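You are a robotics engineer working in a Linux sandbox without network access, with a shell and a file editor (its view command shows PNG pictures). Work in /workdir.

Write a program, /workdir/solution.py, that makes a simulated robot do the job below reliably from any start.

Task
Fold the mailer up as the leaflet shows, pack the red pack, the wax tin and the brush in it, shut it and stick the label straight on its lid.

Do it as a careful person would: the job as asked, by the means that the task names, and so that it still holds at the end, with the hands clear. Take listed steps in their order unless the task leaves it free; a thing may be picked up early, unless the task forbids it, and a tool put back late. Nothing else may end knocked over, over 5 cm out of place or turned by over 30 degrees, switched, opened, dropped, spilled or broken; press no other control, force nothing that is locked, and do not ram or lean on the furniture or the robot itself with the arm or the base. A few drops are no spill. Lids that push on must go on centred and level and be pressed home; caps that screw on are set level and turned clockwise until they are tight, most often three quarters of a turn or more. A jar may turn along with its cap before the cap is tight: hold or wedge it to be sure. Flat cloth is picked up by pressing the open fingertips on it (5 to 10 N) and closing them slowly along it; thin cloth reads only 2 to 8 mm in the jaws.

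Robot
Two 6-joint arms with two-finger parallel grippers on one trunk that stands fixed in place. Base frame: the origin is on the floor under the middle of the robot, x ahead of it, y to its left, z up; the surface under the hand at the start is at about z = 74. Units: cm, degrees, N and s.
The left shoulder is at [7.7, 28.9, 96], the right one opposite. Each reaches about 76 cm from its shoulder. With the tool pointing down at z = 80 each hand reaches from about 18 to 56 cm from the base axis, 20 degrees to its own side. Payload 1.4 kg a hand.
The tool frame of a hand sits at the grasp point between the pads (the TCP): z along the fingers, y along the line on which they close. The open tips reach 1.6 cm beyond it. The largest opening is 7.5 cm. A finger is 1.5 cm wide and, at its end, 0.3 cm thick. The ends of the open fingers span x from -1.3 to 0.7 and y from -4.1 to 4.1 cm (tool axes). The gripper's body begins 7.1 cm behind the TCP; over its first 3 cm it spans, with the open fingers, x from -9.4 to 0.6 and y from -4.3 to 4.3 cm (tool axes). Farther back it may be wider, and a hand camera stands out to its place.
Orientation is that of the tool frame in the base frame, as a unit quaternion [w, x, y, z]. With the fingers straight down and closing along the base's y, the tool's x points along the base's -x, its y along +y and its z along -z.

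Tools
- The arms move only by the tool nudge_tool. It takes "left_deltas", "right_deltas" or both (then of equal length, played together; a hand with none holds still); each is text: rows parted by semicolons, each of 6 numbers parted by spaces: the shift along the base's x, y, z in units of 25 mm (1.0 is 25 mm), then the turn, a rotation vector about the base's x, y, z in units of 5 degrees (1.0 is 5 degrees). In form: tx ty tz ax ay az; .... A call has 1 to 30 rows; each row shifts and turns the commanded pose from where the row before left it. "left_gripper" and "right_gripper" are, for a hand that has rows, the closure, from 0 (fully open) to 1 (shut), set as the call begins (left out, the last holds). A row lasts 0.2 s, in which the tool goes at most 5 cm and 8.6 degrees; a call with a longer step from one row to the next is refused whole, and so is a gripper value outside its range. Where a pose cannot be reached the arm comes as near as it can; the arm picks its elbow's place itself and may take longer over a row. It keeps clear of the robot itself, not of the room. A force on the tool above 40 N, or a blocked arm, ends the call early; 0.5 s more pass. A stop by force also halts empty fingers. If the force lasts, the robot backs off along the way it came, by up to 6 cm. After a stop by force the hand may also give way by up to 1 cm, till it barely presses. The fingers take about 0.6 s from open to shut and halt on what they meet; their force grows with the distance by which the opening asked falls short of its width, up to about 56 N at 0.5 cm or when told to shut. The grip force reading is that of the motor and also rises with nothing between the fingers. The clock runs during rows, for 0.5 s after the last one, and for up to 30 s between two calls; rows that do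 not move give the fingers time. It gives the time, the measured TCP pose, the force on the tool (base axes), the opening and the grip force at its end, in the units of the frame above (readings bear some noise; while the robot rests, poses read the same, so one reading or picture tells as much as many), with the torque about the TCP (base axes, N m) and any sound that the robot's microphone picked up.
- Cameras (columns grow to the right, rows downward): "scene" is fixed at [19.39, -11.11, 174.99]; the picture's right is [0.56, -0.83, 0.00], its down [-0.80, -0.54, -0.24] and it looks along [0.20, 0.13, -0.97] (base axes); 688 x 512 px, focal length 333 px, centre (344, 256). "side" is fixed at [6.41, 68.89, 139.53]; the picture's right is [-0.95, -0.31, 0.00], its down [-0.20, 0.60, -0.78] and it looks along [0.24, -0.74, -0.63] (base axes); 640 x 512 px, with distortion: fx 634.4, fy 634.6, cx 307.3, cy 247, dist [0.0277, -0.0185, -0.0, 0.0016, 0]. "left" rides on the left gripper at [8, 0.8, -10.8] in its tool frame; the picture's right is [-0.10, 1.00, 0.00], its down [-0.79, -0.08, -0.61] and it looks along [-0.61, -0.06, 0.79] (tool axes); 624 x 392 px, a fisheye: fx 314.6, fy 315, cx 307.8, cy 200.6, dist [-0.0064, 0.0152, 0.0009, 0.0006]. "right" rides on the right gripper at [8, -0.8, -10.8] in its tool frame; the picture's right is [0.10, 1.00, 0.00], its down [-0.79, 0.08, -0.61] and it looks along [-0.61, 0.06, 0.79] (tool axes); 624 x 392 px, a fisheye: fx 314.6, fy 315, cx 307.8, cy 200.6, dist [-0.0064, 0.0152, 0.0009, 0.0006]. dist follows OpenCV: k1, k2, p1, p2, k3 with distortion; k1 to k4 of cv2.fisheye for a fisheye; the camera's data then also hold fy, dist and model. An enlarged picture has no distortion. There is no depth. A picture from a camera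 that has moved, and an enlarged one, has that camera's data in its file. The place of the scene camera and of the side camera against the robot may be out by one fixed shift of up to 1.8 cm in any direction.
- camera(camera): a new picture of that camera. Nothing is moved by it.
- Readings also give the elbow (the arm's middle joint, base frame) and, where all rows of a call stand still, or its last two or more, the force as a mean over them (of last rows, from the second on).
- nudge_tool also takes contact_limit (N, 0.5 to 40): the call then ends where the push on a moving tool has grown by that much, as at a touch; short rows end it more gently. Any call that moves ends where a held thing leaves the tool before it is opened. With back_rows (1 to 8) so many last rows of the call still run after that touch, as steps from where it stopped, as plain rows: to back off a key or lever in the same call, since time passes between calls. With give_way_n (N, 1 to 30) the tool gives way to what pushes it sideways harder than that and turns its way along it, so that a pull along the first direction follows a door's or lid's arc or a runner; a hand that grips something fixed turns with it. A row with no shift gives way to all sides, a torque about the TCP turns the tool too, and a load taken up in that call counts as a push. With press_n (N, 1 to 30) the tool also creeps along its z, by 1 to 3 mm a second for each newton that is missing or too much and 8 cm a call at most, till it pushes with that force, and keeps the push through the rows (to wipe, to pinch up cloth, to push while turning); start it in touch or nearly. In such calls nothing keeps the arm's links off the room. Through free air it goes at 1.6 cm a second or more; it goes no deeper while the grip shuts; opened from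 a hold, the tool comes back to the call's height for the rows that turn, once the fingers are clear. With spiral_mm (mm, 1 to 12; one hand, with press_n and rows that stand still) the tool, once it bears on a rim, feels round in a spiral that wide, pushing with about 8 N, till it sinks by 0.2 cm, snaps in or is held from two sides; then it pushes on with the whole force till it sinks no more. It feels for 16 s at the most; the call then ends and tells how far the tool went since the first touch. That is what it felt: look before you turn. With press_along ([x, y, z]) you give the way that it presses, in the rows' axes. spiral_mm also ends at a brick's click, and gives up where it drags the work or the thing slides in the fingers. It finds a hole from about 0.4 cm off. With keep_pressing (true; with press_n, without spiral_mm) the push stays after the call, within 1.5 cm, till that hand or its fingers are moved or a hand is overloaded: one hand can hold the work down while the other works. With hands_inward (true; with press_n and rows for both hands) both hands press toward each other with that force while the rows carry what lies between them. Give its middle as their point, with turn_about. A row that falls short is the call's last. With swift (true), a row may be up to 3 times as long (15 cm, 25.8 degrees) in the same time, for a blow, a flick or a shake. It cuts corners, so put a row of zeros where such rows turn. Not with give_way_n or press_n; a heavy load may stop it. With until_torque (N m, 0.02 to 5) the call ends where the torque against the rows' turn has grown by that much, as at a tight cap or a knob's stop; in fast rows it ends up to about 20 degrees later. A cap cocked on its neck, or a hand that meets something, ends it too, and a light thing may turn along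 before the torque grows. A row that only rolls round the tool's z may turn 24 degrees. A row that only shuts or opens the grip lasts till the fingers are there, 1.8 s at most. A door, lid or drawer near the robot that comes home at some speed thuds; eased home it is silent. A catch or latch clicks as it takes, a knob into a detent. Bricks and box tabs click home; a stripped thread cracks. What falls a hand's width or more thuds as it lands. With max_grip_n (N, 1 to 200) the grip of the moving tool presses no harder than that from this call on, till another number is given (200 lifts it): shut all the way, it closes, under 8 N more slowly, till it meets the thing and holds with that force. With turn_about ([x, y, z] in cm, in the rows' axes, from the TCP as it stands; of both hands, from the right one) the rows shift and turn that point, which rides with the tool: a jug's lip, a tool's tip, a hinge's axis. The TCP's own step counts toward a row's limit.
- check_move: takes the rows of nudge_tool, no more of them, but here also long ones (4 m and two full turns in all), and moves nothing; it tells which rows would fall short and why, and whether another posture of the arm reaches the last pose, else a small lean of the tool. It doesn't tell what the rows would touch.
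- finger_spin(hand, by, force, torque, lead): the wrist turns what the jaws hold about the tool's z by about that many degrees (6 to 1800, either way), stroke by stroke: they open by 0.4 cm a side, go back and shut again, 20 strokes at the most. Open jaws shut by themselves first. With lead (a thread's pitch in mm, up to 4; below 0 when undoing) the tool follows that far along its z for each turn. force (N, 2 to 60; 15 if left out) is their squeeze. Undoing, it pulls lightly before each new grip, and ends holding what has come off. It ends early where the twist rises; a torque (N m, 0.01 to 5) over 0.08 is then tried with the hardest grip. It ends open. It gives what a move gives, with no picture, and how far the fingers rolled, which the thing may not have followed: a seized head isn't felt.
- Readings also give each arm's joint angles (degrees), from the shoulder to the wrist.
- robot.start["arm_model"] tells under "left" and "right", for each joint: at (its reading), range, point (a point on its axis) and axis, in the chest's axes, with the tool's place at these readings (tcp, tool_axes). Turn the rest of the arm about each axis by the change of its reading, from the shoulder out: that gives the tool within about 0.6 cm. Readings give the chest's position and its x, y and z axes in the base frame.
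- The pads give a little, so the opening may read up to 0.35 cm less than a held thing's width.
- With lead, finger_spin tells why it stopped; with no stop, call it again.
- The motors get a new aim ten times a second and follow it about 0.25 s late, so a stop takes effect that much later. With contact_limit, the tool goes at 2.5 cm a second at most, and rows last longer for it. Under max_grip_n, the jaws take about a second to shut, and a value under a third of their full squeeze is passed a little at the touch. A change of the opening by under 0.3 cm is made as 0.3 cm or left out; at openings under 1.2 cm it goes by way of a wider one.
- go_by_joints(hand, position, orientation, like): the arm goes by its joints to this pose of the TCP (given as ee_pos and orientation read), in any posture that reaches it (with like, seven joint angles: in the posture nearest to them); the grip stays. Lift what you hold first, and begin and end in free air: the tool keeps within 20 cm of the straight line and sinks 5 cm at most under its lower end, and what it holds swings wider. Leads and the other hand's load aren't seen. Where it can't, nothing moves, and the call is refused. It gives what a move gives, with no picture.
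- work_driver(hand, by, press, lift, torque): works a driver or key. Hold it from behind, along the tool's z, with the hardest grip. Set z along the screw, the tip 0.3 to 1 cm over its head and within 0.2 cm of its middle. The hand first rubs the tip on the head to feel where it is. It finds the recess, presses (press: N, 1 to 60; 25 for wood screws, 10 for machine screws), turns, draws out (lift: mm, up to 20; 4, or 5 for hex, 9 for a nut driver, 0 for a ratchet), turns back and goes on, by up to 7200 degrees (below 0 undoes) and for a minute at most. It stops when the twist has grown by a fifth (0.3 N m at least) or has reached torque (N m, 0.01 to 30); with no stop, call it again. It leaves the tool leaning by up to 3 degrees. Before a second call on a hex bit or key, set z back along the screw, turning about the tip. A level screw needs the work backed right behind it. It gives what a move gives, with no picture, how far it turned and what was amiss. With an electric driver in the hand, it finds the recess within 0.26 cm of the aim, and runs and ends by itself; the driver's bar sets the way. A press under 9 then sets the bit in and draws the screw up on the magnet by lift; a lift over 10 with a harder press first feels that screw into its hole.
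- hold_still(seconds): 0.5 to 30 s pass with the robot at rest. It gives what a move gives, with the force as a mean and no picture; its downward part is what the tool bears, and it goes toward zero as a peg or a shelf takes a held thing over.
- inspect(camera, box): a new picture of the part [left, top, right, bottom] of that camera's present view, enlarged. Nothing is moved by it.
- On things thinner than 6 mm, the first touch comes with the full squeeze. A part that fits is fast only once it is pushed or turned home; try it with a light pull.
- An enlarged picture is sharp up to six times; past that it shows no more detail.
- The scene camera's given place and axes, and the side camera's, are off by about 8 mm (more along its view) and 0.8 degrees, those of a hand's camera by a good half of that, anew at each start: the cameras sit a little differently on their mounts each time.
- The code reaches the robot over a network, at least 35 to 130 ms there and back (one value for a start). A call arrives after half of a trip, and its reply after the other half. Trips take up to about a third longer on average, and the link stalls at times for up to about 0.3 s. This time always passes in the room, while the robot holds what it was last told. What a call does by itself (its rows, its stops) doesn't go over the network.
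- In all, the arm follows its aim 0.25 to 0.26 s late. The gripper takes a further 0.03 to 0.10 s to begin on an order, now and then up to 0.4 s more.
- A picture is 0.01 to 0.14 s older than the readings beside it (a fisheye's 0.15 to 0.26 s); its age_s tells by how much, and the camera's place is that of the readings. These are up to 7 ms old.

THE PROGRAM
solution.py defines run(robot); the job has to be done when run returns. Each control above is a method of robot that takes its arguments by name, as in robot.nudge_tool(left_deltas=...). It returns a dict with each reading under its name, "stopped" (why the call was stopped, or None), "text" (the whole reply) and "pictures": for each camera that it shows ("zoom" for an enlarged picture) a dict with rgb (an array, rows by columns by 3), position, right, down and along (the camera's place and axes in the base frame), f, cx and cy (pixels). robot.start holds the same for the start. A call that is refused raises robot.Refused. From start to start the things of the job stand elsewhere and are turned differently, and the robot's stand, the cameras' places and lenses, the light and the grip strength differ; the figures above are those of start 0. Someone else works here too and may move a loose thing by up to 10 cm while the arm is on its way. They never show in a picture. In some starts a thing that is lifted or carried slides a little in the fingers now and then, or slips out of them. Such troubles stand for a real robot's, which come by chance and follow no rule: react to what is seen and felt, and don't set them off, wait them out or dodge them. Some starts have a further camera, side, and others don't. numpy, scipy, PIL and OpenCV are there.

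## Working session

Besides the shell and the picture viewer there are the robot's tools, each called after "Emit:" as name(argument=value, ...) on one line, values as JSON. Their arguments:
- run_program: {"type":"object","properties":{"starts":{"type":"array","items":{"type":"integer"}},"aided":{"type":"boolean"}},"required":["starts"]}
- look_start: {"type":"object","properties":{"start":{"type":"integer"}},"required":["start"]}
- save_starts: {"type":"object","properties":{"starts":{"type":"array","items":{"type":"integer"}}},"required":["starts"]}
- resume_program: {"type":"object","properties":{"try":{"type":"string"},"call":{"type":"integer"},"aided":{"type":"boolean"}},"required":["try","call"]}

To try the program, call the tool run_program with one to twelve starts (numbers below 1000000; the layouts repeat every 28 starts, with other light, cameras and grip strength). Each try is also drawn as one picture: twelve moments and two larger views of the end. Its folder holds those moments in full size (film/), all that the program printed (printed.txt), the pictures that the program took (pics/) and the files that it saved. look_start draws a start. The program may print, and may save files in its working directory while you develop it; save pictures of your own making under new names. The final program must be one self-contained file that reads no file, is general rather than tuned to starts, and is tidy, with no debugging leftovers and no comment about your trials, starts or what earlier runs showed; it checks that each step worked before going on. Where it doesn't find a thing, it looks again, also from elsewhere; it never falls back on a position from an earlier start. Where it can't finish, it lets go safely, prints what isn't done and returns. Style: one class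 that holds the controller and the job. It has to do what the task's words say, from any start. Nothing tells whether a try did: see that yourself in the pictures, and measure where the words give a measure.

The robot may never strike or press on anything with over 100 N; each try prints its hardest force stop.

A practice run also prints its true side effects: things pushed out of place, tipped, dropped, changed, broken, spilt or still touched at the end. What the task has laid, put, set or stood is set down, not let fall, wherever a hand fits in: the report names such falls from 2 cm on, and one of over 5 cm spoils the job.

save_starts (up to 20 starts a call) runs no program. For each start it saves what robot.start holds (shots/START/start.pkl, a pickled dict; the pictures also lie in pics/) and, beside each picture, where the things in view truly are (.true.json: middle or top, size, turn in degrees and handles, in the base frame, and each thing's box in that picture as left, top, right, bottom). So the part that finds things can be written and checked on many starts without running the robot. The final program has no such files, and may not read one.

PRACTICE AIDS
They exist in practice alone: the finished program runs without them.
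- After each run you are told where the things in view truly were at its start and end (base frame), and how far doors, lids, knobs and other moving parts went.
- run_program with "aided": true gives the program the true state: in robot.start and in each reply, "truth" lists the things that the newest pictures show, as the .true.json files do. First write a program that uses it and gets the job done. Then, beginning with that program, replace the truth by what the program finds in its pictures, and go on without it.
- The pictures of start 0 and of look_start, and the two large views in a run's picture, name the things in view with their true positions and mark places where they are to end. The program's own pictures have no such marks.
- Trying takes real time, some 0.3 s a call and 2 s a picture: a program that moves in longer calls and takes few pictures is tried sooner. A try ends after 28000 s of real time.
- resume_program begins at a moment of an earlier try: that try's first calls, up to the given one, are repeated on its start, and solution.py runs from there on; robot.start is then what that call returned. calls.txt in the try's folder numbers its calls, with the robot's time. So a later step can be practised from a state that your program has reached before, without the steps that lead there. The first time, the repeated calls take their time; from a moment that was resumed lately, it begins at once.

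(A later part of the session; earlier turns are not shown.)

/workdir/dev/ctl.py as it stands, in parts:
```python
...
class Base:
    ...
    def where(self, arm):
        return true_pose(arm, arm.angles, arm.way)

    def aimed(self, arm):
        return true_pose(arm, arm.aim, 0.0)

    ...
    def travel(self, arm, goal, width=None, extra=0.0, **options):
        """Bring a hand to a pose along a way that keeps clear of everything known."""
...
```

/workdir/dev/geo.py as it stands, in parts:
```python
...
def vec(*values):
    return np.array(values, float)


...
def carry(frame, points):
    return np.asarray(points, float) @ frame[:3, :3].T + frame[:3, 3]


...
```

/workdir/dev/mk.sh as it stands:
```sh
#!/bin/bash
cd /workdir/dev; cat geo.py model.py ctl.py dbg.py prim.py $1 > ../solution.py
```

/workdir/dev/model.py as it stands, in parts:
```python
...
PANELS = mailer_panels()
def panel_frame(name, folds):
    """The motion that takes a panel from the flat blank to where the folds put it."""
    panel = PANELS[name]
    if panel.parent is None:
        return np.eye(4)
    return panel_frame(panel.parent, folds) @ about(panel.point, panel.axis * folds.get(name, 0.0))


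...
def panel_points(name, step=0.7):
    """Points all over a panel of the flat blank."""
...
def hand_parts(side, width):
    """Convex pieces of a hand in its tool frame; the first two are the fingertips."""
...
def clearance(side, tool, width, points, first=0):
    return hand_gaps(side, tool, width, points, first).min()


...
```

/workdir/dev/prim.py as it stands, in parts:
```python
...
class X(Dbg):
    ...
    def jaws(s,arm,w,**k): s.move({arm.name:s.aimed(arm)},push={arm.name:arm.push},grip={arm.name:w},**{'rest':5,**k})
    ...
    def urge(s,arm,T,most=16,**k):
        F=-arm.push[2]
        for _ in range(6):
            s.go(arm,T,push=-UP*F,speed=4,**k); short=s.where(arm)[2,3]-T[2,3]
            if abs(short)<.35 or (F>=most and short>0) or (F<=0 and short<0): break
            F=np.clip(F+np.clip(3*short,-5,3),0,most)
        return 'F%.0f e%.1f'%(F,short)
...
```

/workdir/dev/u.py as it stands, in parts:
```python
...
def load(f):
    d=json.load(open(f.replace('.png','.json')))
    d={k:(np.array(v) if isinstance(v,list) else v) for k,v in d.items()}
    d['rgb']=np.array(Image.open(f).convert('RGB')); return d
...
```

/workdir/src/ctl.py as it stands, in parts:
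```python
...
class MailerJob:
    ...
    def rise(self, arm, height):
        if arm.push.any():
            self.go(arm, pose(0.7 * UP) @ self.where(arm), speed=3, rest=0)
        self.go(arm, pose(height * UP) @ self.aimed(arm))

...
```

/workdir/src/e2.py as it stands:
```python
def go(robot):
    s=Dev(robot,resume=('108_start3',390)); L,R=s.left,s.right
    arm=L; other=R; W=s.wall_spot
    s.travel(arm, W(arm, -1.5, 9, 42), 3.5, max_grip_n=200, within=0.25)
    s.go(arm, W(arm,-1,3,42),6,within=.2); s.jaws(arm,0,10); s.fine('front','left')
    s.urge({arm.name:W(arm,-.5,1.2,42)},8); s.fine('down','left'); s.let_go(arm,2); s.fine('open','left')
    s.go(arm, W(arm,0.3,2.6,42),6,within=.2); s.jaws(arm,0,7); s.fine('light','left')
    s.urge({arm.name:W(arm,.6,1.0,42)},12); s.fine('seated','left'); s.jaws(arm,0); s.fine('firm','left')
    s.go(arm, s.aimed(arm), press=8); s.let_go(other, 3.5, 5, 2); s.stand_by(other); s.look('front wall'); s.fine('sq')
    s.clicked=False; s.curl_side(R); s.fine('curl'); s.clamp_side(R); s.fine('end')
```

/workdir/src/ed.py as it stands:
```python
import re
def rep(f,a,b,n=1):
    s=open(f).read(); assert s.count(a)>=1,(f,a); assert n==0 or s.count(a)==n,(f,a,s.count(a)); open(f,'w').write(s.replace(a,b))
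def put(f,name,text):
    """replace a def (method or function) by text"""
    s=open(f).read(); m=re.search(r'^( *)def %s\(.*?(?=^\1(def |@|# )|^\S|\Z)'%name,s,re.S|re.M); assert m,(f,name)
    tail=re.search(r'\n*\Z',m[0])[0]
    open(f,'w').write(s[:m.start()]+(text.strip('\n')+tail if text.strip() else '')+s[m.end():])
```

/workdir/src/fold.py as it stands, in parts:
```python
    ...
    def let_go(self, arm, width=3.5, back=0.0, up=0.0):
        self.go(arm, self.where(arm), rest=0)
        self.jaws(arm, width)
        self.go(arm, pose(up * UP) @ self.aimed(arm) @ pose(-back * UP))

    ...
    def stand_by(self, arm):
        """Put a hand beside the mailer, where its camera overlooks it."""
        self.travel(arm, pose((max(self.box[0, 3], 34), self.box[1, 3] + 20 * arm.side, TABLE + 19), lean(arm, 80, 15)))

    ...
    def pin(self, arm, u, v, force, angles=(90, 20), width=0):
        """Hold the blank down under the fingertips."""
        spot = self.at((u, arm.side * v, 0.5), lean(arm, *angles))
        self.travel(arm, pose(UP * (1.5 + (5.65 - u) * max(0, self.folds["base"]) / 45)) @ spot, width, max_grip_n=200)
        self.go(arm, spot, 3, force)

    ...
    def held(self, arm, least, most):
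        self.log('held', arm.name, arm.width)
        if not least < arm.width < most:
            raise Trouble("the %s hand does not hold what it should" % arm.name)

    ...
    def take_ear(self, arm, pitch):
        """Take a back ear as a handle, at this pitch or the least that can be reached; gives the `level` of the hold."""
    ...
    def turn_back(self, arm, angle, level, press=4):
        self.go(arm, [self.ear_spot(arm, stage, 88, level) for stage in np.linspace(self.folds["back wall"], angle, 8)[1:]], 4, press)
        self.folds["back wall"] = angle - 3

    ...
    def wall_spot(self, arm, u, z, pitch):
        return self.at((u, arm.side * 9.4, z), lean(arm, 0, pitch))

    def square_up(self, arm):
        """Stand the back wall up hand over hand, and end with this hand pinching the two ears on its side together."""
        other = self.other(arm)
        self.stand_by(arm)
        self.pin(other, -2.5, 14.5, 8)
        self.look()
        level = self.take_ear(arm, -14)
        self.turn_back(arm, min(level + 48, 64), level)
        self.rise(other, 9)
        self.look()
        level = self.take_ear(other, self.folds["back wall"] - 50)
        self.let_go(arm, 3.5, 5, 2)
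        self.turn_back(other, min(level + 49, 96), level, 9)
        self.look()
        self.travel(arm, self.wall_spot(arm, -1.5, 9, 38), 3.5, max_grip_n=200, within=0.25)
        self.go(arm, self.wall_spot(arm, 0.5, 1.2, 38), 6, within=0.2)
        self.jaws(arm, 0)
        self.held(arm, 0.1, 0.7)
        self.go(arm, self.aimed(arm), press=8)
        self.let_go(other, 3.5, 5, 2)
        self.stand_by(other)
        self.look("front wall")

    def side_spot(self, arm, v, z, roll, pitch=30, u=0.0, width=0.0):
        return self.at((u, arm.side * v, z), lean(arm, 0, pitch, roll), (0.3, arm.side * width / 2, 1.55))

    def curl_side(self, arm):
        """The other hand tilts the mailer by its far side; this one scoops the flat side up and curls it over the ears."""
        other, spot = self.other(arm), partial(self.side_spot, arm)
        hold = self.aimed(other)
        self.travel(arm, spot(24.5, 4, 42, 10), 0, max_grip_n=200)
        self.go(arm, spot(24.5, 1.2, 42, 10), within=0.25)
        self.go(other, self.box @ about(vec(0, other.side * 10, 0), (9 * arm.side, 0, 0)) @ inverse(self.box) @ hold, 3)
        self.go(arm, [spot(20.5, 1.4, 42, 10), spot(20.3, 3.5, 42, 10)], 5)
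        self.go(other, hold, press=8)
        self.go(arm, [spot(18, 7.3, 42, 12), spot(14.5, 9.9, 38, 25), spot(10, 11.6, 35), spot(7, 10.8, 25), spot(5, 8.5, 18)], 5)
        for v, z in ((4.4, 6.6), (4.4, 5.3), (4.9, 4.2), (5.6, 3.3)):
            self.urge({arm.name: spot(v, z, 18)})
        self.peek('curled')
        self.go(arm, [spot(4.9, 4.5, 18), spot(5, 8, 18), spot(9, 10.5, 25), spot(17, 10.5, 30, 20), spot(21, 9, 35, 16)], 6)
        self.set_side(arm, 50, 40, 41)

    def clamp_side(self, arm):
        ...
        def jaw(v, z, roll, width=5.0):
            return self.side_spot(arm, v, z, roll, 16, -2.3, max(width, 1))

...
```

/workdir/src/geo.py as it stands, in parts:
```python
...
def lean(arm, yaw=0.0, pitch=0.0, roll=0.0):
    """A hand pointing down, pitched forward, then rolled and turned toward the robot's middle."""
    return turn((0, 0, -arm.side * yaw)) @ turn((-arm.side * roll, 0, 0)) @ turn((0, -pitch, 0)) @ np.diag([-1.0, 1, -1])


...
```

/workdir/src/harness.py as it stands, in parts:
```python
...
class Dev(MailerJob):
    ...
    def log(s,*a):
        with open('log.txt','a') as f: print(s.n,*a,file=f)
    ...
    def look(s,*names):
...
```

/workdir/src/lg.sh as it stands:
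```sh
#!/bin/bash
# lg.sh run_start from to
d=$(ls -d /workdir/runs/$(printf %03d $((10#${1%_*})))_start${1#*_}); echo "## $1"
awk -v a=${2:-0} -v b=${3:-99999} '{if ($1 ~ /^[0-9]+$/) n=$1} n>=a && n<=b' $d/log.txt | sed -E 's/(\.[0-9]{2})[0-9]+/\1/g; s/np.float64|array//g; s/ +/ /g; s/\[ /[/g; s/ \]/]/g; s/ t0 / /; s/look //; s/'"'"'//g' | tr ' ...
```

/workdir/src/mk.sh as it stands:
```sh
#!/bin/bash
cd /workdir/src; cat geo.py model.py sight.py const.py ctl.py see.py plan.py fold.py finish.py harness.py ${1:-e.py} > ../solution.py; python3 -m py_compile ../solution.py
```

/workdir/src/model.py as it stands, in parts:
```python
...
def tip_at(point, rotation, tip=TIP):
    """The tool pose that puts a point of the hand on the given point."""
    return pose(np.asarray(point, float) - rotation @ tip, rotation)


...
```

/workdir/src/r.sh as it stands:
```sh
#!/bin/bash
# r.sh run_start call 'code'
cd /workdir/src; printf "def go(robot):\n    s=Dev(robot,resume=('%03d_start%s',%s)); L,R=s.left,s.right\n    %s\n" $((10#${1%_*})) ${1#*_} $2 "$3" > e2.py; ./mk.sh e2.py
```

```bash
cd /workdir/src; ./lg.sh 109_3
```

```text
## 109_3
396 front 0.28 0.21 [77.5, 92.4, 0.0, 0.2, -0.0] t 0 [-0.8 9.4 3.2] [2.8 -9.6 2.7]|402 down 0.24 0.21 [89.6, 92.4, 0.0, 0.2, -0.0] t 0 [-0.2 9.4 2.1] [2.8 -9.6 2.7]|407 open 1.96 0.21 [87.4, 92.4, 0.0, 0.2, -0.0] t 0 [-0. 9.3 2.3] [2.8 -9.6 2.7]|413 light 0.28 0.21 [87.4, 92.4, 0.0, 0.2, -0.0] t 0 [0.3 9.6 2.6] [2.8 -9.6 2.6]|421 seated 0.28 0.21 [92.4, 92.4, 0.0, 0.2, -0.0] t 0 [1.4 9.6 1.9] [3.1 -9.6 2.7]|424 firm 0.24 0.21 [92.4, 92.4, 0.0, 0.2, -0.0] t 0 [1.4 9.6 1.9] [3.1 -9.7 2.7]|432 [39.7 5.8 -2.2] FW=92 LFE=89|434 sq 0.24 3.5 [92.4, 92.4, -0.0, 0.4, -0.0] t 0 [0.3 9.4 1.9] [-0.2 -19.6 17.6]|446 curled 0.24 0.0 [40.8 6.9 2.8] LBE=92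 LFE=92 RBE=89 RIW=49 ROW=31 RWT=8|449 curl 0.24 0.0 [92.1, 92.1, 30.9, 7.7, 48.6] t 0 [0.5 10.3 1.9] [0.5 -21.2 9.2]|474 rolled 0.24 3.22 [41.5 7.5 4.8] RFE=89 RIW=138 ROW=87 RWT=-7|474 held right 3.22| Trouble the right hand does not hold what it should clamp_side|
```

```bash
cd /workdir/src; ./r.sh 109_3 434 "arm=R; other=L; spot=partial(s.side_spot,arm); hold=s.aimed(other)
    s.travel(arm, spot(24.5, 4, 42, 10), 0, max_grip_n=200)
    s.go(arm, spot(24.5, 1.2, 42, 10), within=0.25)
    s.go(other, s.box @ about(vec(0, other.side * 10, 0), (9 * arm.side, 0, 0)) @ inverse(s.box) @ hold, 3)
    s.go(arm, [spot(20.5, 1.4, 42, 10), spot(20.3, 3.5, 42, 10)], 5)
    s.go(other, hold, press=8); s.fine('under')
    for p in [(18, 7.3, 42, 12), (14.5, 9.9, 38, 25), (10, 11.6, 35), (7, 10.8, 25), (5, 8.5, 18)]:
        s.go(arm,spot(*p),5); s.fine(str(p[:2])); s.log(place_of(s.G@s.tbox).round(1))"
```

```text
(no output)
```

Emit:
resume_program(try="109_start3", call=434, aided=true)

```text
start 3: the program ran to its end; ended at 743 s after 22 calls; force stops 0; side effects: so mailer left front ear is still touched; so mailer left back ear is still touched; so mailer right inner is still touched; so mailer front is still touched; picture: runs/110_start3/film.png
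truly, at the start (base frame, cm): mailer middle [42.1, 8.6, 74.2], turned -94.0 degrees; red pack middle [34.1, -25.9, 74.8], turned -70.0 degrees; mailer inside top [42.5, 8.6, 74.3], turned -94.0 degrees; wax tin middle [60.7, -16.7, 74.8], turned -27.0 degrees; brush middle [45.8, -23.2, 74.9], turned 109.0 degrees; label middle [43.4, 37.8, 81.5], turned -65.0 degrees; mailer front wall middle [33.3, 9.3, 74.2], turned to 0.0 degrees (shut 90.0, open 0.0); mailer left front ear middle [34.3, 21.2, 74.2], turned to -0.0 degrees (shut 90.0, open 0.0); mailer right inner wall middle [40.6, -11.2, 74.2], turned to 0.0 degrees (shut 90.0, open 0.0); mailer right front ear middle [32.5, -2.7, 74.2], turned to -0.0 degrees (shut 90.0, open 0.0); mailer right wall top middle [40.8, -7.8, 74.2], turned to 0.0 degrees (shut 90.0, open 0.0); mailer right outer wall middle [41.1, -4.3, 74.2], turned to -0.0 degrees (shut 90.0, open 0.0); mailer left outer wall middle [43.1, 21.6, 74.2], turned to -0.0 degrees (shut 90.0, open 0.0); mailer left wall top middle [43.3, 25.1, 74.2], turned to 0.0 degrees (shut 90.0, open 0.0); mailer left inner wall middle [43.6, 28.5, 74.2], turned to 0.0 degrees (shut 90.0, open 0.0); mailer right back ear middle [49.8, -4.0, 74.1], turned to 0.0 degrees (shut 90.0, open 0.0)
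truly, at the end (base frame, cm): mailer middle [40.2, 6.9, 74.1], turned -87.0 degrees; red pack middle [51.1, -42.2, 74.8], turned -106.0 degrees; mailer inside top [40.6, 7.0, 74.3], turned -87.0 degrees; wax tin middle [60.7, -16.7, 74.8], turned -27.0 degrees; brush middle [52.9, -30.5, 74.9], turned 89.0 degrees; label middle [43.4, 37.8, 81.5], turned -65.0 degrees; mailer left front ear middle [36.6, 16.2, 77.1], turned to 91.3 degrees (shut 90.0, open 0.0); mailer right inner wall middle [40.9, -7.3, 80.8], turned to 60.4 degrees (shut 90.0, open 0.0); mailer left back ear middle [42.7, 16.5, 77.1], turned to 91.2 degrees (shut 90.0, open 0.0); mailer left outer wall middle [39.5, 19.9, 74.2], turned to 0.7 degrees (shut 90.0, open 0.0); mailer right wall top middle [41.0, -8.4, 77.8], turned to 23.3 degrees (shut 90.0, open 0.0); mailer right outer wall middle [40.8, -5.6, 75.8], turned to 31.8 degrees (shut 90.0, open 0.0); mailer left wall top middle [39.3, 23.4, 74.2], turned to 0.2 degrees (shut 90.0, open 0.0); mailer right front ear middle [37.6, -2.3, 77.1], turned to 99.8 degrees (shut 90.0, open 0.0); mailer right lid wing middle [45.9, -3.8, 86.0], turned to 1.5 degrees (shut 90.0, open 0.0); mailer right back ear middle [43.7, -2.4, 77.1], turned to 88.7 degrees (shut 90.0, open 0.0)
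truly, parts that move: mailer front wall turns from 90 (shut) to 0 (open) degrees: 0 at the start, 0 to 92.4 on the way, 92.2 at the end; mailer left front ear turns from 90 (shut) to 0 (open) degrees: -0 at the start, -0 to 97.5 on the way, 91.3 at the end; mailer right inner wall turns from 90 (shut) to 0 (open) degrees: 0 at the start, 0 to 60.4 on the way, 60.4 at the end; mailer right front ear turns from 90 (shut) to 0 (open) degrees: -0 at the start, -0 to 99.8 on the way, 99.8 at the end; mailer right wall top turns from 90 (shut) to 0 (open) degrees: 0 at the start, 0 to 23.3 on the way, 23.3 at the end; mailer right outer wall turns from 90 (shut) to 0 (open) degrees: -0 at the start, -0 to 59.9 on the way, 31.8 at the end; mailer left outer wall turns from 90 (shut) to 0 (open) degrees: -0 at the start, -0 to 8.3 on the way, 0.7 at the end; mailer left wall top turns from 90 (shut) to 0 (open) degrees: 0 at the start, 0 to 0.2 on the way, 0.2 at the end
{'nudge_tool': 45.0, 'camera': 7.3} 1
```

```bash
cd /workdir/src; ./lg.sh 110_3
```

```text
## 110_3
441 under 0.24 0.0 [92.3, 92.4, 17.7, 8.5, 7.7] t 0 [0.4 9.4 1.9] [0.6 -20.6 3.4]|444 (18, 7.3) 0.24 0.0 [92.3, 92.4, 36.7, 8.8, 7.9] t 0 [0.4 9.4 1.9] [0.5 -18.3 7.2]|444 [40. 5.8 -1.2]|447 (14.5, 9.9) 0.24 0.0 [92.3, 92.4, 59.9, 6.6, 5.8] t 0 [0.4 9.4 1.9] [0.2 -15. 9.7]|447 [40. 5.8 -1.2]|450 (10, 11.6) 0.24 0.0 [92.3, 92.4, 59.8, 9.4, 9.8] t 0 [0.4 9.6 1.9] [1. -14.1 9.9]|450 [40.3 6. 0.8]|453 (7, 10.8) 0.24 0.0 [92.2, 92.4, 56.3, 12.9, 13.6] t 0 [0.5 10.4 1.9] [2.1 -13.9 9.7]|453 [40.9 6.9 2.8]|456 (5, 8.5) 0.24 0.0 [92.2, 92.4, 31.8, 23.3, 60.4] t 0 [0.5 10.7 1.9] [1.7 -12.8 7.2]|456 [40.9 7.2 2.8]|
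```

```bash
cd /workdir/src; cat > p_.py <<'E'
from ed import *
rep('fold.py','''        self.go(arm, self.wall_spot(arm, 0.5, 1.2, 38), 6, within=0.2)
        self.jaws(arm, 0)
        self.held(arm, 0.1, 0.7)
        self.go(arm, self.aimed(arm), press=8)
        self.let_go(other''','''        for u, z, force in ((-1, 3, 10), (0.3, 2.6, 7)):
            self.let_go(arm, 2.4)
            self.go(arm, self.wall_spot(arm, u, z, 40), 6, within=0.2)
            self.jaws(arm, 0, force)
            self.urge({arm.name: self.wall_spot(arm, u + 0.4, 1.3, 40)}, 8, rounds=3)
        self.go(arm, self.where(arm), press=8)
        self.jaws(arm, 0)
        self.held(arm, 0.1, 0.7)
        self.let_go(other''')
rep('fold.py','''        self.travel(arm, self.wall_spot(arm, -1.5, 9, 38), 3.5, max_grip_n=200, within=0.25)
''','''        self.travel(arm, self.wall_spot(arm, -1.5, 9, 38), 3.5, max_grip_n=200, within=0.25)
        self.go(arm, self.wall_spot(arm, -1, 3.6, 40), 6)
''')
rep('fold.py','pitch=30, u=0.0, width=0.0','pitch=32, u=-1.3, width=0.0')
rep('fold.py','return self.side_spot(arm, v, z, roll, 16, -2.3, max(width, 1))','return self.side_spot(arm, v, z, roll, 16 if v > 15 else 24, -1.6 - width / 4, max(width, 1))')
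E
python3 p_.py; ./r.sh 109_3 434 "s.clicked=False; s.curl_side(R); s.fine('curl'); s.clamp_side(R); s.fine('end'); s.let_go(R, 4, up=8); s.stand_by(R); s.look('right outer wall')"
```

```text
(no output)
```

Emit:
resume_program(try="109_start3", call=434, aided=true)

```text
start 3: the program ran to its end; ended at 790 s after 45 calls; force stops 0; side effects: so mailer left front ear is still touched; so mailer left back ear is still touched; so mailer right side is still touched; so mailer right inner is still touched; picture: runs/111_start3/film.png
truly, at the start (base frame, cm): mailer middle [42.1, 8.6, 74.2], turned -94.0 degrees; red pack middle [34.1, -25.9, 74.8], turned -70.0 degrees; mailer inside top [42.5, 8.6, 74.3], turned -94.0 degrees; wax tin middle [60.7, -16.7, 74.8], turned -27.0 degrees; brush middle [45.8, -23.2, 74.9], turned 109.0 degrees; label middle [43.4, 37.8, 81.5], turned -65.0 degrees; mailer front wall middle [33.3, 9.3, 74.2], turned to 0.0 degrees (shut 90.0, open 0.0); mailer left front ear middle [34.3, 21.2, 74.2], turned to -0.0 degrees (shut 90.0, open 0.0); mailer right inner wall middle [40.6, -11.2, 74.2], turned to 0.0 degrees (shut 90.0, open 0.0); mailer right front ear middle [32.5, -2.7, 74.2], turned to -0.0 degrees (shut 90.0, open 0.0); mailer right wall top middle [40.8, -7.8, 74.2], turned to 0.0 degrees (shut 90.0, open 0.0); mailer right outer wall middle [41.1, -4.3, 74.2], turned to -0.0 degrees (shut 90.0, open 0.0); mailer left outer wall middle [43.1, 21.6, 74.2], turned to -0.0 degrees (shut 90.0, open 0.0); mailer left wall top middle [43.3, 25.1, 74.2], turned to 0.0 degrees (shut 90.0, open 0.0); mailer left inner wall middle [43.6, 28.5, 74.2], turned to 0.0 degrees (shut 90.0, open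 0.0); mailer right back ear middle [49.8, -4.0, 74.1], turned to 0.0 degrees (shut 90.0, open 0.0)
truly, at the end (base frame, cm): mailer middle [39.5, 5.1, 74.1], turned -90.0 degrees; red pack middle [51.1, -42.2, 74.8], turned -106.0 degrees; mailer inside top [39.9, 5.1, 74.3], turned -90.0 degrees; wax tin middle [60.7, -16.7, 74.8], turned -27.0 degrees; brush middle [52.9, -30.5, 74.9], turned 89.0 degrees; label middle [43.4, 37.8, 81.5], turned -65.0 degrees; mailer right front ear middle [36.3, -4.3, 77.1], turned to 90.1 degrees (shut 90.0, open 0.0); mailer left front ear middle [36.5, 14.6, 77.1], turned to 90.2 degrees (shut 90.0, open 0.0); mailer right inner wall middle [39.4, -3.6, 78.0], turned to 129.4 degrees (shut 90.0, open 0.0); mailer right wall top middle [39.4, -4.4, 80.7], turned to 37.4 degrees (shut 90.0, open 0.0); mailer right outer wall middle [39.4, -4.7, 77.3], turned to 90.4 degrees (shut 90.0, open 0.0); mailer left back ear middle [42.6, 14.6, 77.1], turned to 90.1 degrees (shut 90.0, open 0.0); mailer left outer wall middle [39.6, 18.1, 74.2], turned to 0.6 degrees (shut 90.0, open 0.0); mailer right back ear middle [42.5, -4.4, 77.1], turned to 90.1 degrees (shut 90.0, open 0.0); mailer left wall top middle [39.6, 21.6, 74.2], turned to 0.2 degrees (shut 90.0, open 0.0); mailer front wall middle [33.9, 5.2, 77.3], turned to 91.5 degrees (shut 90.0, open 0.0)
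truly, parts that move: mailer front wall turns from 90 (shut) to 0 (open) degrees: 0 at the start, 0 to 92.4 on the way, 91.5 at the end; mailer left front ear turns from 90 (shut) to 0 (open) degrees: -0 at the start, -0 to 91 on the way, 90.2 at the end; mailer right inner wall turns from 90 (shut) to 0 (open) degrees: 0 at the start, 0 to 139.6 on the way, 129.4 at the end; mailer right front ear turns from 90 (shut) to 0 (open) degrees: -0 at the start, -0 to 99.8 on the way, 90.1 at the end; mailer right wall top turns from 90 (shut) to 0 (open) degrees: 0 at the start, 0 to 80.8 on the way, 37.4 at the end; mailer right outer wall turns from 90 (shut) to 0 (open) degrees: -0 at the start, -0 to 90.5 on the way, 90.4 at the end; mailer left outer wall turns from 90 (shut) to 0 (open) degrees: -0 at the start, -0 to 8.1 on the way, 0.6 at the end; mailer left wall top turns from 90 (shut) to 0 (open) degrees: 0 at the start, 0 to 0.2 on the way, 0.2 at the end
FAILED Trouble('the right hand does not hold what it should') [('go', 1921), ('clamp_side', 1539), ('held', 1396)]
{'nudge_tool': 149.5, 'camera': 4.1, 'tr': 1} 1
```

```bash
cd /workdir/src; ./lg.sh 111_3
```

```text
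## 111_3
453 curled 0.24 0.0 [40.7 6.9 1.8] LBE=91 RBE=89 RFE=97 RIW=100 ROW=75 RWT=20|456 curl 0.24 0.0 [92.1, 92.1, 39.1, 41.7, 55.1] t 0 [0.4 9.1 1.9] [-1. -21.3 9.1]|479 rolled 0.24 1.5 [40.2 5.4 -0.2] RFE=90 RIW=129 ROW=90 RWT=37|479 held right 1.5| Trouble the right hand does not hold what it should clamp_side|
```

```bash
cd /workdir; for r in 065 066 067; do echo "== $r"; sed -n '/^def go/,$p' runs/${r}_start11/solution.py | cut -c1-200 | head -14; grep -v "^ *[lr] \[" runs/${r}_start11/printed.txt | sed -E 's/\([^)]*\)//' | cut -c1-100 | head -24; done
```

```text
== 065
def go(robot):
    b=s=X(robot,('064',369)); L,R=b.left,b.right; b.see('','left'); cams=('left',); sd=1; arm=L
    P=lambda v,z,roll,w=0,p=30:s.P((0,sd*v,z),O(arm,0,p,roll),(.3,sd*w/2,1.55))
    for v,z in ((4.4,6.6),(4.4,5.3),(4.9,4.2),(5.6,3.3)):
        o=s.urge(arm,P(v,z,0)); s.tr(o,*cams)
    s.go(arm,[P(4.9,4.5,0),P(5,8,5),P(9,10.5,25),P(17,10.5,30)],speed=6); s.see('rest',*cams); b.save('creased')
    w=5
    s.go(arm,P(21,7,35,w),grip=w); s.go(arm,P(17,4,35,w),within=.25)
    s.go(arm,[P(13.5,4.2,35,w),P(11.2,5,30,w),P(9.9,4.6,20,w)],speed=5); s.see('over',*cams)
    for w,z in ((4.7,4.2),(3.9,3.2),(2.9,2.5),(2,2.1),(0,2)):
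        o=s.urge(arm,P(10,z,0,max(w,1)),grip=w,max_grip_n=25); s.tr(o+' w%.2f'%arm.width,*cams)
    for r in (12,-6,0):
        s.go(arm,P(10,2,r,1),speed=3,rest=4); s.tr('r%d w%.2f'%(r,arm.width),arm.name)
    s.jaws(arm,4,max_grip_n=200); s.tr('open',*cams); b.save('latched')
 370  LBE=103 LFE=103 LIW=12 LOW=92 LWT=55 RBE=90 RFE=90 RIW=104 ROW=90 RWT=77
F-0 e0.2 372  LWT=77
TROUBLE Trouble') [('go', 570), ('urge', 559), ('go', 462)] o=s.urge(arm,P(v,z,0)); s.tr(o,*cams)
== 066
def go(robot):
    b=s=X(robot,('064',369)); L,R=b.left,b.right; b.see('','left'); cams=('left',); sd=1; arm=L
    P=lambda v,z,roll,w=0,p=30:s.P((0,sd*v,z),O(arm,0,p,roll),(.3,sd*w/2,1.55))
    for v,z in ((4.4,6.6),(4.4,5.3),(4.9,4.2),(5.6,3.3)):
        o=s.urge(arm,P(v,z,18)); s.tr(o,*cams)
    s.go(arm,[P(4.9,4.5,18),P(5,8,18),P(9,10.5,25),P(17,10.5,30)],speed=6); s.see('rest',*cams); b.save('creased')
    w=5
    s.go(arm,P(21,7,35,w),grip=w); s.go(arm,P(17,4,35,w),within=.25)
    s.go(arm,[P(13.5,4.2,35,w),P(11.2,5,30,w),P(9.9,4.6,20,w)],speed=5); s.see('over',*cams)
    for w,z in ((4.7,4.2),(3.9,3.2),(2.9,2.5),(2,2.1),(0,2)):
        o=s.urge(arm,P(10,z,0,max(w,1)),grip=w,max_grip_n=25); s.tr(o+' w%.2f'%arm.width,*cams)
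    for r in (12,-6,0):
        s.go(arm,P(10,2,r,1),speed=3,rest=4); s.tr('r%d w%.2f'%(r,arm.width),arm.name)
    s.jaws(arm,4,max_grip_n=200); s.tr('open',*cams); b.save('latched')
 370  LBE=103 LFE=103 LIW=12 LOW=92 LWT=55 RBE=90 RFE=90 RIW=104 ROW=90 RWT=77
F1 e0.3 373  LBE=100 LFE=100 LWT=77
F1 e0.1 375  LIW=24 LWT=82
F2 e0.1 378  LBE=96 LFE=95 LIW=33 LWT=84
F2 e0.2 380  LBE=94 LFE=94 LIW=45 LOW=90
rest 382  FW=83 LIW=21 LOW=51 LWT=48
SAVE creased call 382
TIGHT 382
TIGHT 383
over 386  LBE=95 LFE=95 LIW=26 LOW=91 LWT=67
F1 e0.3 w4.75 389  LIW=38 LWT=82
F3 e0.2 w3.89 392  LIW=53 LWT=84
F3 e0.1 w2.86 394  LBE=94 LFE=94 LIW=71
F3 e0.3 w2.09 396  LIW=81
F6 e0.3 w0.88 401  LBE=90 LFE=90 LIW=110 LWT=70
r12 w1.33 403  LIW=114 LWT=61
r-6 w1.04 405  LIW=104 LWT=77
r0 w0.90 407  LIW=108 LWT=72
open 409  LWT=69
SAVE latched call 409
free 417  LBE=88 LIW=65 LWT=46
SAVE free call 417
== 067
def go(robot):
    b=s=X(robot,('066',382)); L,R=b.left,b.right; b.see('','left'); cams=('left',); sd=1; arm=L
    P=lambda v,z,roll,w=0,p=16:s.P((-2.3,sd*v,z),O(arm,0,p,roll),(.3,sd*w/2,1.55))
    w=5
    s.go(arm,P(21,7,35,w),grip=w); s.go(arm,P(17,4,35,w),within=.25)
    s.go(arm,[P(13.5,4.2,35,w),P(11.2,5,30,w),P(9.9,4.6,20,w)],speed=5); s.see('over',*cams)
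    for w,z in ((4.7,4.2),(3.9,3.3),(2.9,2.8),(2,2.6),(0,2.6)):
        o=s.urge(arm,P(10,z,0,max(w,1)),grip=w,max_grip_n=14); s.tr(o+' w%.2f'%arm.width,*cams)
    b.save('clamped')
    for z in (2,1.4,.8):
        o=s.urge(arm,P(10,z,0,1),26); s.tr(o+' w%.2f'%arm.width,*cams)
    s.go(arm,s.where(arm)); s.jaws(arm,4,max_grip_n=200); s.tr('open',*cams); b.save('latched')
    b.up(L,8); b.let_go(R); b.see('free','side','left','right','scene'); b.save('free')
 383  FW=83 LIW=21 LOW=51 LWT=48 RBE=90 RFE=90 RIW=104 ROW=90 RWT=77
over 387  LBE=94 LFE=94 LIW=27 LOW=91 LWT=68
F-0 e0.3 w4.75 389  LIW=37 LWT=82
F2 e0.2 w3.93 392  LIW=52 LWT=84
F2 e0.2 w2.81 394  LIW=68
F2 e0.2 w2.02 396  LIW=80
F2 e0.2 w1.74 398  LBE=92 LFE=92 LIW=88 LWT=80
SAVE clamped call 398
F14 e0.5 w1.74 405 
F20 e0.2 w1.81 411  LBE=89 LFE=89 LIW=98 LOW=89 LWT=74
TROUBLE Trouble: the force on the tool passed its limit at 40 N (the readings are from after the sto
```

```bash
cd /workdir/src; grep -n "def lean" -A6 geo.py model.py; grep -n "def clearance" -A10 model.py; cat lib.py | head -12; cat > t11.py <<'E'
from lib import *
st=pickle.load(open('/workdir/runs/109_start3/state434.pkl','rb')); R=st['arms']['right']
F=dict.fromkeys(PANELS,0.0); F.update({'back wall':92.4,'lid':3})
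pts=np.vstack([carry(panel_frame(n,F),panel_points(n)) for n in ('right lid wing','lid','tuck flap')])
for u,P in ((0,[(18, 7.3, 42, 12), (14.5, 9.9, 38, 25), (10, 11.6, 35,30), (7, 10.8, 25,30), (5, 8.5, 18,30)]),(-1.3,[(18, 7.3, 42, 12), (14.5, 9.9, 38, 25), (10, 11.6, 35,32), (7, 10.8, 25,32), (5, 8.5, 18,32),(4.4,5.3,18,32)])):
  for v,z,roll,p in P:
    T=tip_at((u,-v,z),lean(R,0,p,roll),vec(.3,0,1.55)); V=carry(T,np.vstack([h.points for h in hand_parts(-1,0.0)]))
    print(u,v,z,V[V[:,0].argmax()],round(clearance(-1,T,0.0,pts),2))
E
python3 t11.py
```

```text
geo.py:70:def lean(arm, yaw=0.0, pitch=0.0, roll=0.0):
geo.py-71-    """A hand pointing down, pitched forward, then rolled and turned toward the robot's middle."""
geo.py-72-    return turn((0, 0, -arm.side * yaw)) @ turn((-arm.side * roll, 0, 0)) @ turn((0, -pitch, 0)) @ np.diag([-1.0, 1, -1])
geo.py-73-
geo.py-74-
geo.py-75-def label_hold(dip, skew, flip):
geo.py-76-    """A hand on the faces of a label's end: dipped, skewed within the label's plane, and with its camera to one side."""
97:def clearance(side, tool, width, points, first=0):
98-    return hand_gaps(side, tool, width, points, first).min()
99-
100-
101-def hand_corners(side, tool, width, first=0):
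102-    return carry(tool, np.vstack([part.points for part in hand_parts(side, round(width, 1))[first:]]))
103-
104-
105-def balls(points, radius=0.0):
106-    return np.c_[points, np.full(len(points), radius)]
107-
import pickle,sys,time,glob
for f in('geo','model','sight','const'): exec(open(f'/workdir/src/{f}.py').read())
sys.path.append('/workdir/dev'); from u import mont
np.set_printoptions(precision=2,suppress=True,linewidth=200)
def rundir(r): 
    a=str(r).split('_'); return sorted(glob.glob('/workdir/runs/%s_start%s'%('*' if a[0]=='l' else '%03d'%int(a[0]),a[1] if a[1:] else '*')))[-1]
def recs(r):
    f=open(rundir(r)+'/views.pkl','rb'); o=[]
    while f.peek(1): o.append(pickle.load(f))
    return o
def mk(d):
    p=dict(d['picture']); p['rgb']=cv2.imdecode(p['rgb'],1)[...,::-1].copy(); v=make_view(p,d['camera'])
0 18 7.3 [  8.12 -23.98  13.94] 5.05
0 14.5 9.9 [  5.9  -20.98  18.2 ] 2.7
0 10 11.6 [  4.96 -16.31  20.62] 2.61
0 7 10.8 [  4.96 -11.65  20.77] 0.09
0 5 8.5 [ 4.96 -8.4  18.97] -0.53
-1.3 18 7.3 [  6.82 -23.98  13.94] 5.27
-1.3 14.5 9.9 [  4.6  -20.98  18.2 ] 3.81
-1.3 10 11.6 [  3.27 -16.41  20.75] 3.87
-1.3 7 10.8 [  3.27 -11.72  20.93] 0.88
-1.3 5 8.5 [ 3.27 -8.45 19.13] 0.44
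-1.3 4.4 5.3 [ 3.27 -7.85 15.93] 0.44/workdir/src/t11.py:2: DeprecationWarning: Pickle, copy, and deepcopy support will be removed from itertools in Python 3.14.
  st=pickle.load(open('/workdir/runs/109_start3/state434.pkl','rb')); R=st['arms']['right']
```

```bash
cd /workdir/src; cat > t11.py <<'E'
from lib import *
import warnings; warnings.simplefilter('ignore')
for r,n in (('108',380),('108',390),('108',402),('109',432),('106',423),('106',445),('103',406)):
    st=pickle.load(open('/workdir/runs/%s_start3/state%d.pkl'%(r,n),'rb'))
    print(r,n,[(k,round(st['folds'][k],1),st['truth'].get('mailer '+k,{}).get('now')) for k in ('back wall','lid','front wall','tuck flap')])
E
python3 t11.py; grep -n "def fit_mailer" -A52 sight.py
```

```text
108 380 [('back wall', np.float64(54.2), 53.3), ('lid', np.float64(-0.7), 0.1), ('front wall', np.float64(75.3), 77.5), ('tuck flap', np.float64(0.0), None)]
108 390 [('back wall', np.float64(91.5), 92.4), ('lid', np.float64(-0.7), 0.1), ('front wall', np.float64(75.3), 77.5), ('tuck flap', np.float64(0.0), None)]
108 402 [('back wall', np.float64(91.9), 92.4), ('lid', np.float64(-0.5), 0.1), ('front wall', np.float64(75.8), 77.6), ('tuck flap', np.float64(0.0), None)]
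109 432 [('back wall', np.float64(92.1), 92.4), ('lid', np.float64(-0.4), 0.1), ('front wall', np.float64(90.6), 92.4), ('tuck flap', np.float64(0.0), None)]
106 423 [('back wall', np.float64(79.1), 80.6), ('lid', np.float64(-0.6), 0.0), ('front wall', np.float64(77.8), 77.5), ('tuck flap', np.float64(0.1), None)]
106 445 [('back wall', np.float64(79.8), 80.6), ('lid', np.float64(-0.6), 0.0), ('front wall', np.float64(80.3), 82.3), ('tuck flap', np.float64(0.1), None)]
103 406 [('back wall', np.float64(32.5), 32.9), ('lid', np.float64(-0.4), 0.0), ('front wall', np.float64(75.3), 77.5), ('tuck flap', np.float64(0.0), None)]
144:def fit_mailer(views, places, folds, loose):
145-    """The mailer's place and folds in the views; the `loose` folds may be at any angle, the others are nearly known."""
146-    folds, place = dict(folds), places[0]
147-    for starts in (places, None):
148-        place = search_mailer(views, [place] if starts is None else starts, folds)
149-        for name in loose:
150-            angles = np.r_[folds[name], 0, folds["back wall"]] if name == "base" else np.r_[folds[name], np.arange(-12, 125, 6)]
151-            folds[name] = max(angles, key=lambda angle: mailer_score(views, on_table(*place), mailer_rims({**folds, name: angle}))
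152-                              - 0.01 * abs(angle - angles[0]))
153-
154-    def state(terms):
155-        return on_table(*place + terms[:3]), {name: folds[name] + change for name, change in zip(PANELS, terms[3:])}
156-
157-    @lru_cache(None)
158-    def rims(*terms):
159-        box, angles = state(terms)
160-        return carry(box, mailer_rims(angles))
161-
162-    def model(view, terms):
163-        errors = terms[3 + len(PANELS):].reshape(-1, 6)[[other is view for other in views]][0]
164-        return shifted(view.camera, errors), rims(*terms[:3 + len(PANELS)])
165-
166-    spread = [2, 2, 8] + [12 if name in loose else 0.7 for name in PANELS] + [0.1, 0.1, 0.1, 0.25, 0.25, 0.25] * len(views)
167-    fit = fit_outline(views, model, spread)
168-    fit.box, fit.folds = state(fit.terms)
169-    return fit
170-
171-
172-def find_fingertips(pictures, mount):
173-    """Pixels of the two open fingertips, which stay put in all pictures of a hand's camera."""
174-    brightness = np.percentile([picture["rgb"][..., 0] for picture in pictures], 70, axis=0)
175-    tips = []
176-    for left, top in project(pictures[0], mount, FINGER_ENDS).astype(int) - 20:
177-        patch = cv2.resize(brightness[top:top + 40, left:left + 40], None, fx=4, fy=4)
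178-        dark = np.argwhere(patch <= (patch[0].mean() + np.percentile(patch, 3)) / 2)
179-        tips.append((dark[dark[:, 0] < dark[0, 0] + 8].mean(0)[::-1] + 0.5) / 4 - 0.5 + (left, top))
180-    return np.array(tips)
181-
182-
183-def climb(score, start, steps, rounds=4):
184-    """Pattern search for the terms with the highest score."""
185-    terms, steps = np.array(start, float), np.diag(steps).astype(float)
186-    best = score(terms)
187-    while rounds:
188-        trials = terms + np.vstack([steps, -steps])
189-        scores = [score(trial) for trial in trials]
190-        if max(scores) > best:
191-            terms, best = trials[np.argmax(scores)], max(scores)
192-        else:
193-            steps, rounds = steps / 2, rounds - 1
194-    return terms, best
195-
196-
```

```bash
cd /workdir/src; cat > p_.py <<'E'
from ed import *
put('fold.py','square_up','''
    def stand_back(self, arm):
        """Stand the back wall up hand over hand, and end with this hand holding it just short of upright."""
        other, angle = self.other(arm), 87
        self.stand_by(other)
        self.pin(arm, -2.5, 14.5, 8)
        self.look()
        level = self.take_ear(other, -14)
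        self.turn_back(other, min(level + 48, 64), level)
        self.rise(arm, 9)
        self.look()
        level = self.take_ear(arm, self.folds["back wall"] - 50)
        self.let_go(other, 3.5, 5, 2)
        for _ in range(4):
            self.turn_back(arm, angle, level)
            self.look()
            miss = 87 - self.folds["back wall"]
            self.log('miss', angle, miss)
            if abs(miss) < 1.5:
                break
            angle += np.clip(miss, -5, 5)

    def square_up(self, arm):
        """Bring the front and back walls upright, and end with this hand pinching the two ears on its side, its tips on the base."""
        other, spot = self.other(arm), partial(self.wall_spot, arm, pitch=40)
        self.stand_back(other)
        self.travel(arm, spot(-1.5, 9), 3.5, max_grip_n=200, within=0.25)
        self.go(arm, spot(-1, 3), 6, within=0.2)
        self.jaws(arm, 0, 10)
        self.urge({arm.name: spot(-0.6, 1.3)}, 8, rounds=4)
        self.let_go(arm, 2.4)
        self.look("front wall")
        self.go(arm, spot(0.4, 0.8 + np.clip(0.09 * (86 - self.folds["front wall"]), 0, 1.2)), 6, within=0.2)
        self.jaws(arm, 0, 7)
        self.go(arm, spot(0.4, 0.7), 3, 10)
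        self.jaws(arm, 0)
        self.held(arm, 0.1, 0.7)
        self.let_go(other, 3.5, 5, 2)
        self.stand_by(other)
        self.look("front wall")
''')
rep('fold.py','''        for v, z in ((4.4, 6.6), (4.4, 5.3), (4.9, 4.2), (5.6, 3.3)):
            self.urge({arm.name: spot(v, z, 18)})
''','''        self.go(arm, [spot(v, z, 18) for v, z in ((4.4, 6.6), (4.4, 5.3), (4.9, 4.2), (5.6, 3.3))], 4, 2)
''')
E
python3 p_.py; ./r.sh 103_3 363 "s.square_up(L); s.fine('sq'); s.clicked=False; s.curl_side(R); s.fine('curl'); s.clamp_side(R); s.fine('end'); s.let_go(R, 4, up=8); s.stand_by(R); s.look('right outer wall')"
```

```text
(no output)
```

Emit:
resume_program(try="103_start3", call=363, aided=true)

```text
start 3: the program ran to its end; ended at 791 s after 116 calls; force stops 0; side effects: so mailer is still touched; so mailer left front ear is still touched; so mailer left back ear is still touched; picture: runs/112_start3/film.png
truly, at the start (base frame, cm): mailer middle [42.1, 8.6, 74.2], turned -94.0 degrees; red pack middle [34.1, -25.9, 74.8], turned -70.0 degrees; mailer inside top [42.5, 8.6, 74.3], turned -94.0 degrees; wax tin middle [60.7, -16.7, 74.8], turned -27.0 degrees; brush middle [45.8, -23.2, 74.9], turned 109.0 degrees; label middle [43.4, 37.8, 81.5], turned -65.0 degrees; mailer front wall middle [33.3, 9.3, 74.2], turned to 0.0 degrees (shut 90.0, open 0.0); mailer left front ear middle [34.3, 21.2, 74.2], turned to -0.0 degrees (shut 90.0, open 0.0); mailer right inner wall middle [40.6, -11.2, 74.2], turned to 0.0 degrees (shut 90.0, open 0.0); mailer right front ear middle [32.5, -2.7, 74.2], turned to -0.0 degrees (shut 90.0, open 0.0); mailer right wall top middle [40.8, -7.8, 74.2], turned to 0.0 degrees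 (shut 90.0, open 0.0); mailer right outer wall middle [41.1, -4.3, 74.2], turned to -0.0 degrees (shut 90.0, open 0.0); mailer left outer wall middle [43.1, 21.6, 74.2], turned to -0.0 degrees (shut 90.0, open 0.0); mailer left wall top middle [43.3, 25.1, 74.2], turned to 0.0 degrees (shut 90.0, open 0.0); mailer left inner wall middle [43.6, 28.5, 74.2], turned to 0.0 degrees (shut 90.0, open 0.0); mailer right back ear middle [49.8, -4.0, 74.1], turned to 0.0 degrees (shut 90.0, open 0.0)
truly, at the end (base frame, cm): mailer middle [38.2, 5.7, 74.1], turned -88.0 degrees; red pack middle [51.1, -42.2, 74.8], turned -106.0 degrees; mailer inside top [38.6, 5.8, 74.3], turned -88.0 degrees; wax tin middle [60.7, -16.7, 74.8], turned -27.0 degrees; brush middle [52.9, -30.5, 74.9], turned 89.0 degrees; label middle [43.4, 37.8, 81.5], turned -65.0 degrees; mailer left front ear middle [34.7, 15.0, 77.2], turned to 92.2 degrees (shut 90.0, open 0.0); mailer left outer wall middle [37.7, 18.7, 74.2], turned to 0.8 degrees (shut 90.0, open 0.0); mailer left back ear middle [41.2, 15.3, 77.3], turned to 92.4 degrees (shut 90.0, open 0.0); mailer left wall top middle [37.5, 22.2, 74.2], turned to 0.4 degrees (shut 90.0, open 0.0); mailer front wall middle [32.5, 5.5, 77.3], turned to 89.5 degrees (shut 90.0, open 0.0); mailer left inner wall middle [37.4, 25.6, 74.3], turned to 0.2 degrees (shut 90.0, open 0.0); mailer back wall middle [44.1, 6.0, 77.3], turned to 85.9 degrees (shut 90.0, open 0.0); mailer left lid wing middle [44.2, 17.0, 86.0], turned to 0.1 degrees (shut 90.0, open 0.0); mailer right lid wing middle [45.1, -5.0, 86.0], turned to 0.1 degrees (shut 90.0, open 0.0); mailer lid middle [44.7, 6.0, 85.9], turned to 0.1 degrees (shut 90.0, open 0.0)
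truly, parts that move: mailer front wall turns from 90 (shut) to 0 (open) degrees: 0 at the start, 0 to 89.5 on the way, 89.5 at the end; mailer left front ear turns from 90 (shut) to 0 (open) degrees: -0 at the start, -0 to 97.5 on the way, 92.2 at the end; mailer right inner wall turns from 90 (shut) to 0 (open) degrees: 0 at the start, 0 to 109 on the way, 109 at the end; mailer right front ear turns from 90 (shut) to 0 (open) degrees: -0 at the start, -0 to 100 on the way, 89.5 at the end; mailer right wall top turns from 90 (shut) to 0 (open) degrees: 0 at the start, 0 to 98.7 on the way, 69.4 at the end; mailer right outer wall turns from 90 (shut) to 0 (open) degrees: -0 at the start, -0.1 to 90.6 on the way, 89.9 at the end; mailer left outer wall turns from 90 (shut) to 0 (open) degrees: -0 at the start, -0 to 8.1 on the way, 0.8 at the end; mailer left wall top turns from 90 (shut) to 0 (open) degrees: 0 at the start, 0 to 0.4 on the way, 0.4 at the end
{'go_by_joints': 0.9, 'nudge_tool': 289.2, 'inspect': 4.1, 'camera': 20.0} 5
```

```bash
cd /workdir/src; ./lg.sh 112_3
```

```text
## 112_3
371 [40.7 5.7 -0.2] |374 level 6.05|374 held left 0.21|380 [39.6 6. 1.8] BW=53 LBE=88|383 level 50.0|383 held right 0.21|390 [38.7 5.9 0.8] BW=84 RBE=88|390 miss 87 1.70|394 [38.7 5.9 0.8] t1 BW=88|394 miss 88.70 -1.57|398 [38.7 5.9 0.8] |398 miss 87.13 0.26|411 [38.8 5.8 0.8] FW=87 LFE=90|415 held left 0.24|422 [38.8 5.8 0.8] FW=90 LBE=93 LFE=93|424 sq 0.24 3.5 [89.5, 85.9, 0.7, 0.4, -0.0] t 0 [0.5 9. 0.8] [-0.4 -19.7 17.7]|433 curled 0.24 0.0 [38.9 6. 1.8] RBE=92 RFE=96 RIW=28 ROW=89 RWT=97|436 curl 0.24 0.0 [89.4, 85.9, 89.2, 52.0, 11.6] t 0 [0.5 9.3 0.8] [-0.7 -21. 9.1]|452 rolled 0.24 1.47 [38.9 6.1 1.8] RBE=90 RFE=90 RIW=97 RWT=74|452 held right 1.47|470 pressed 0.24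 1.19 [38.9 6. 1.8] RIW=108 RWT=70|472 end 0.24 1.19 [89.5, 85.9, 89.8, 69.5, 108.4] t 0 [0.5 9.3 0.8] [-1.6 -9.4 0.6]|479 [38.9 6. 1.8] |
```

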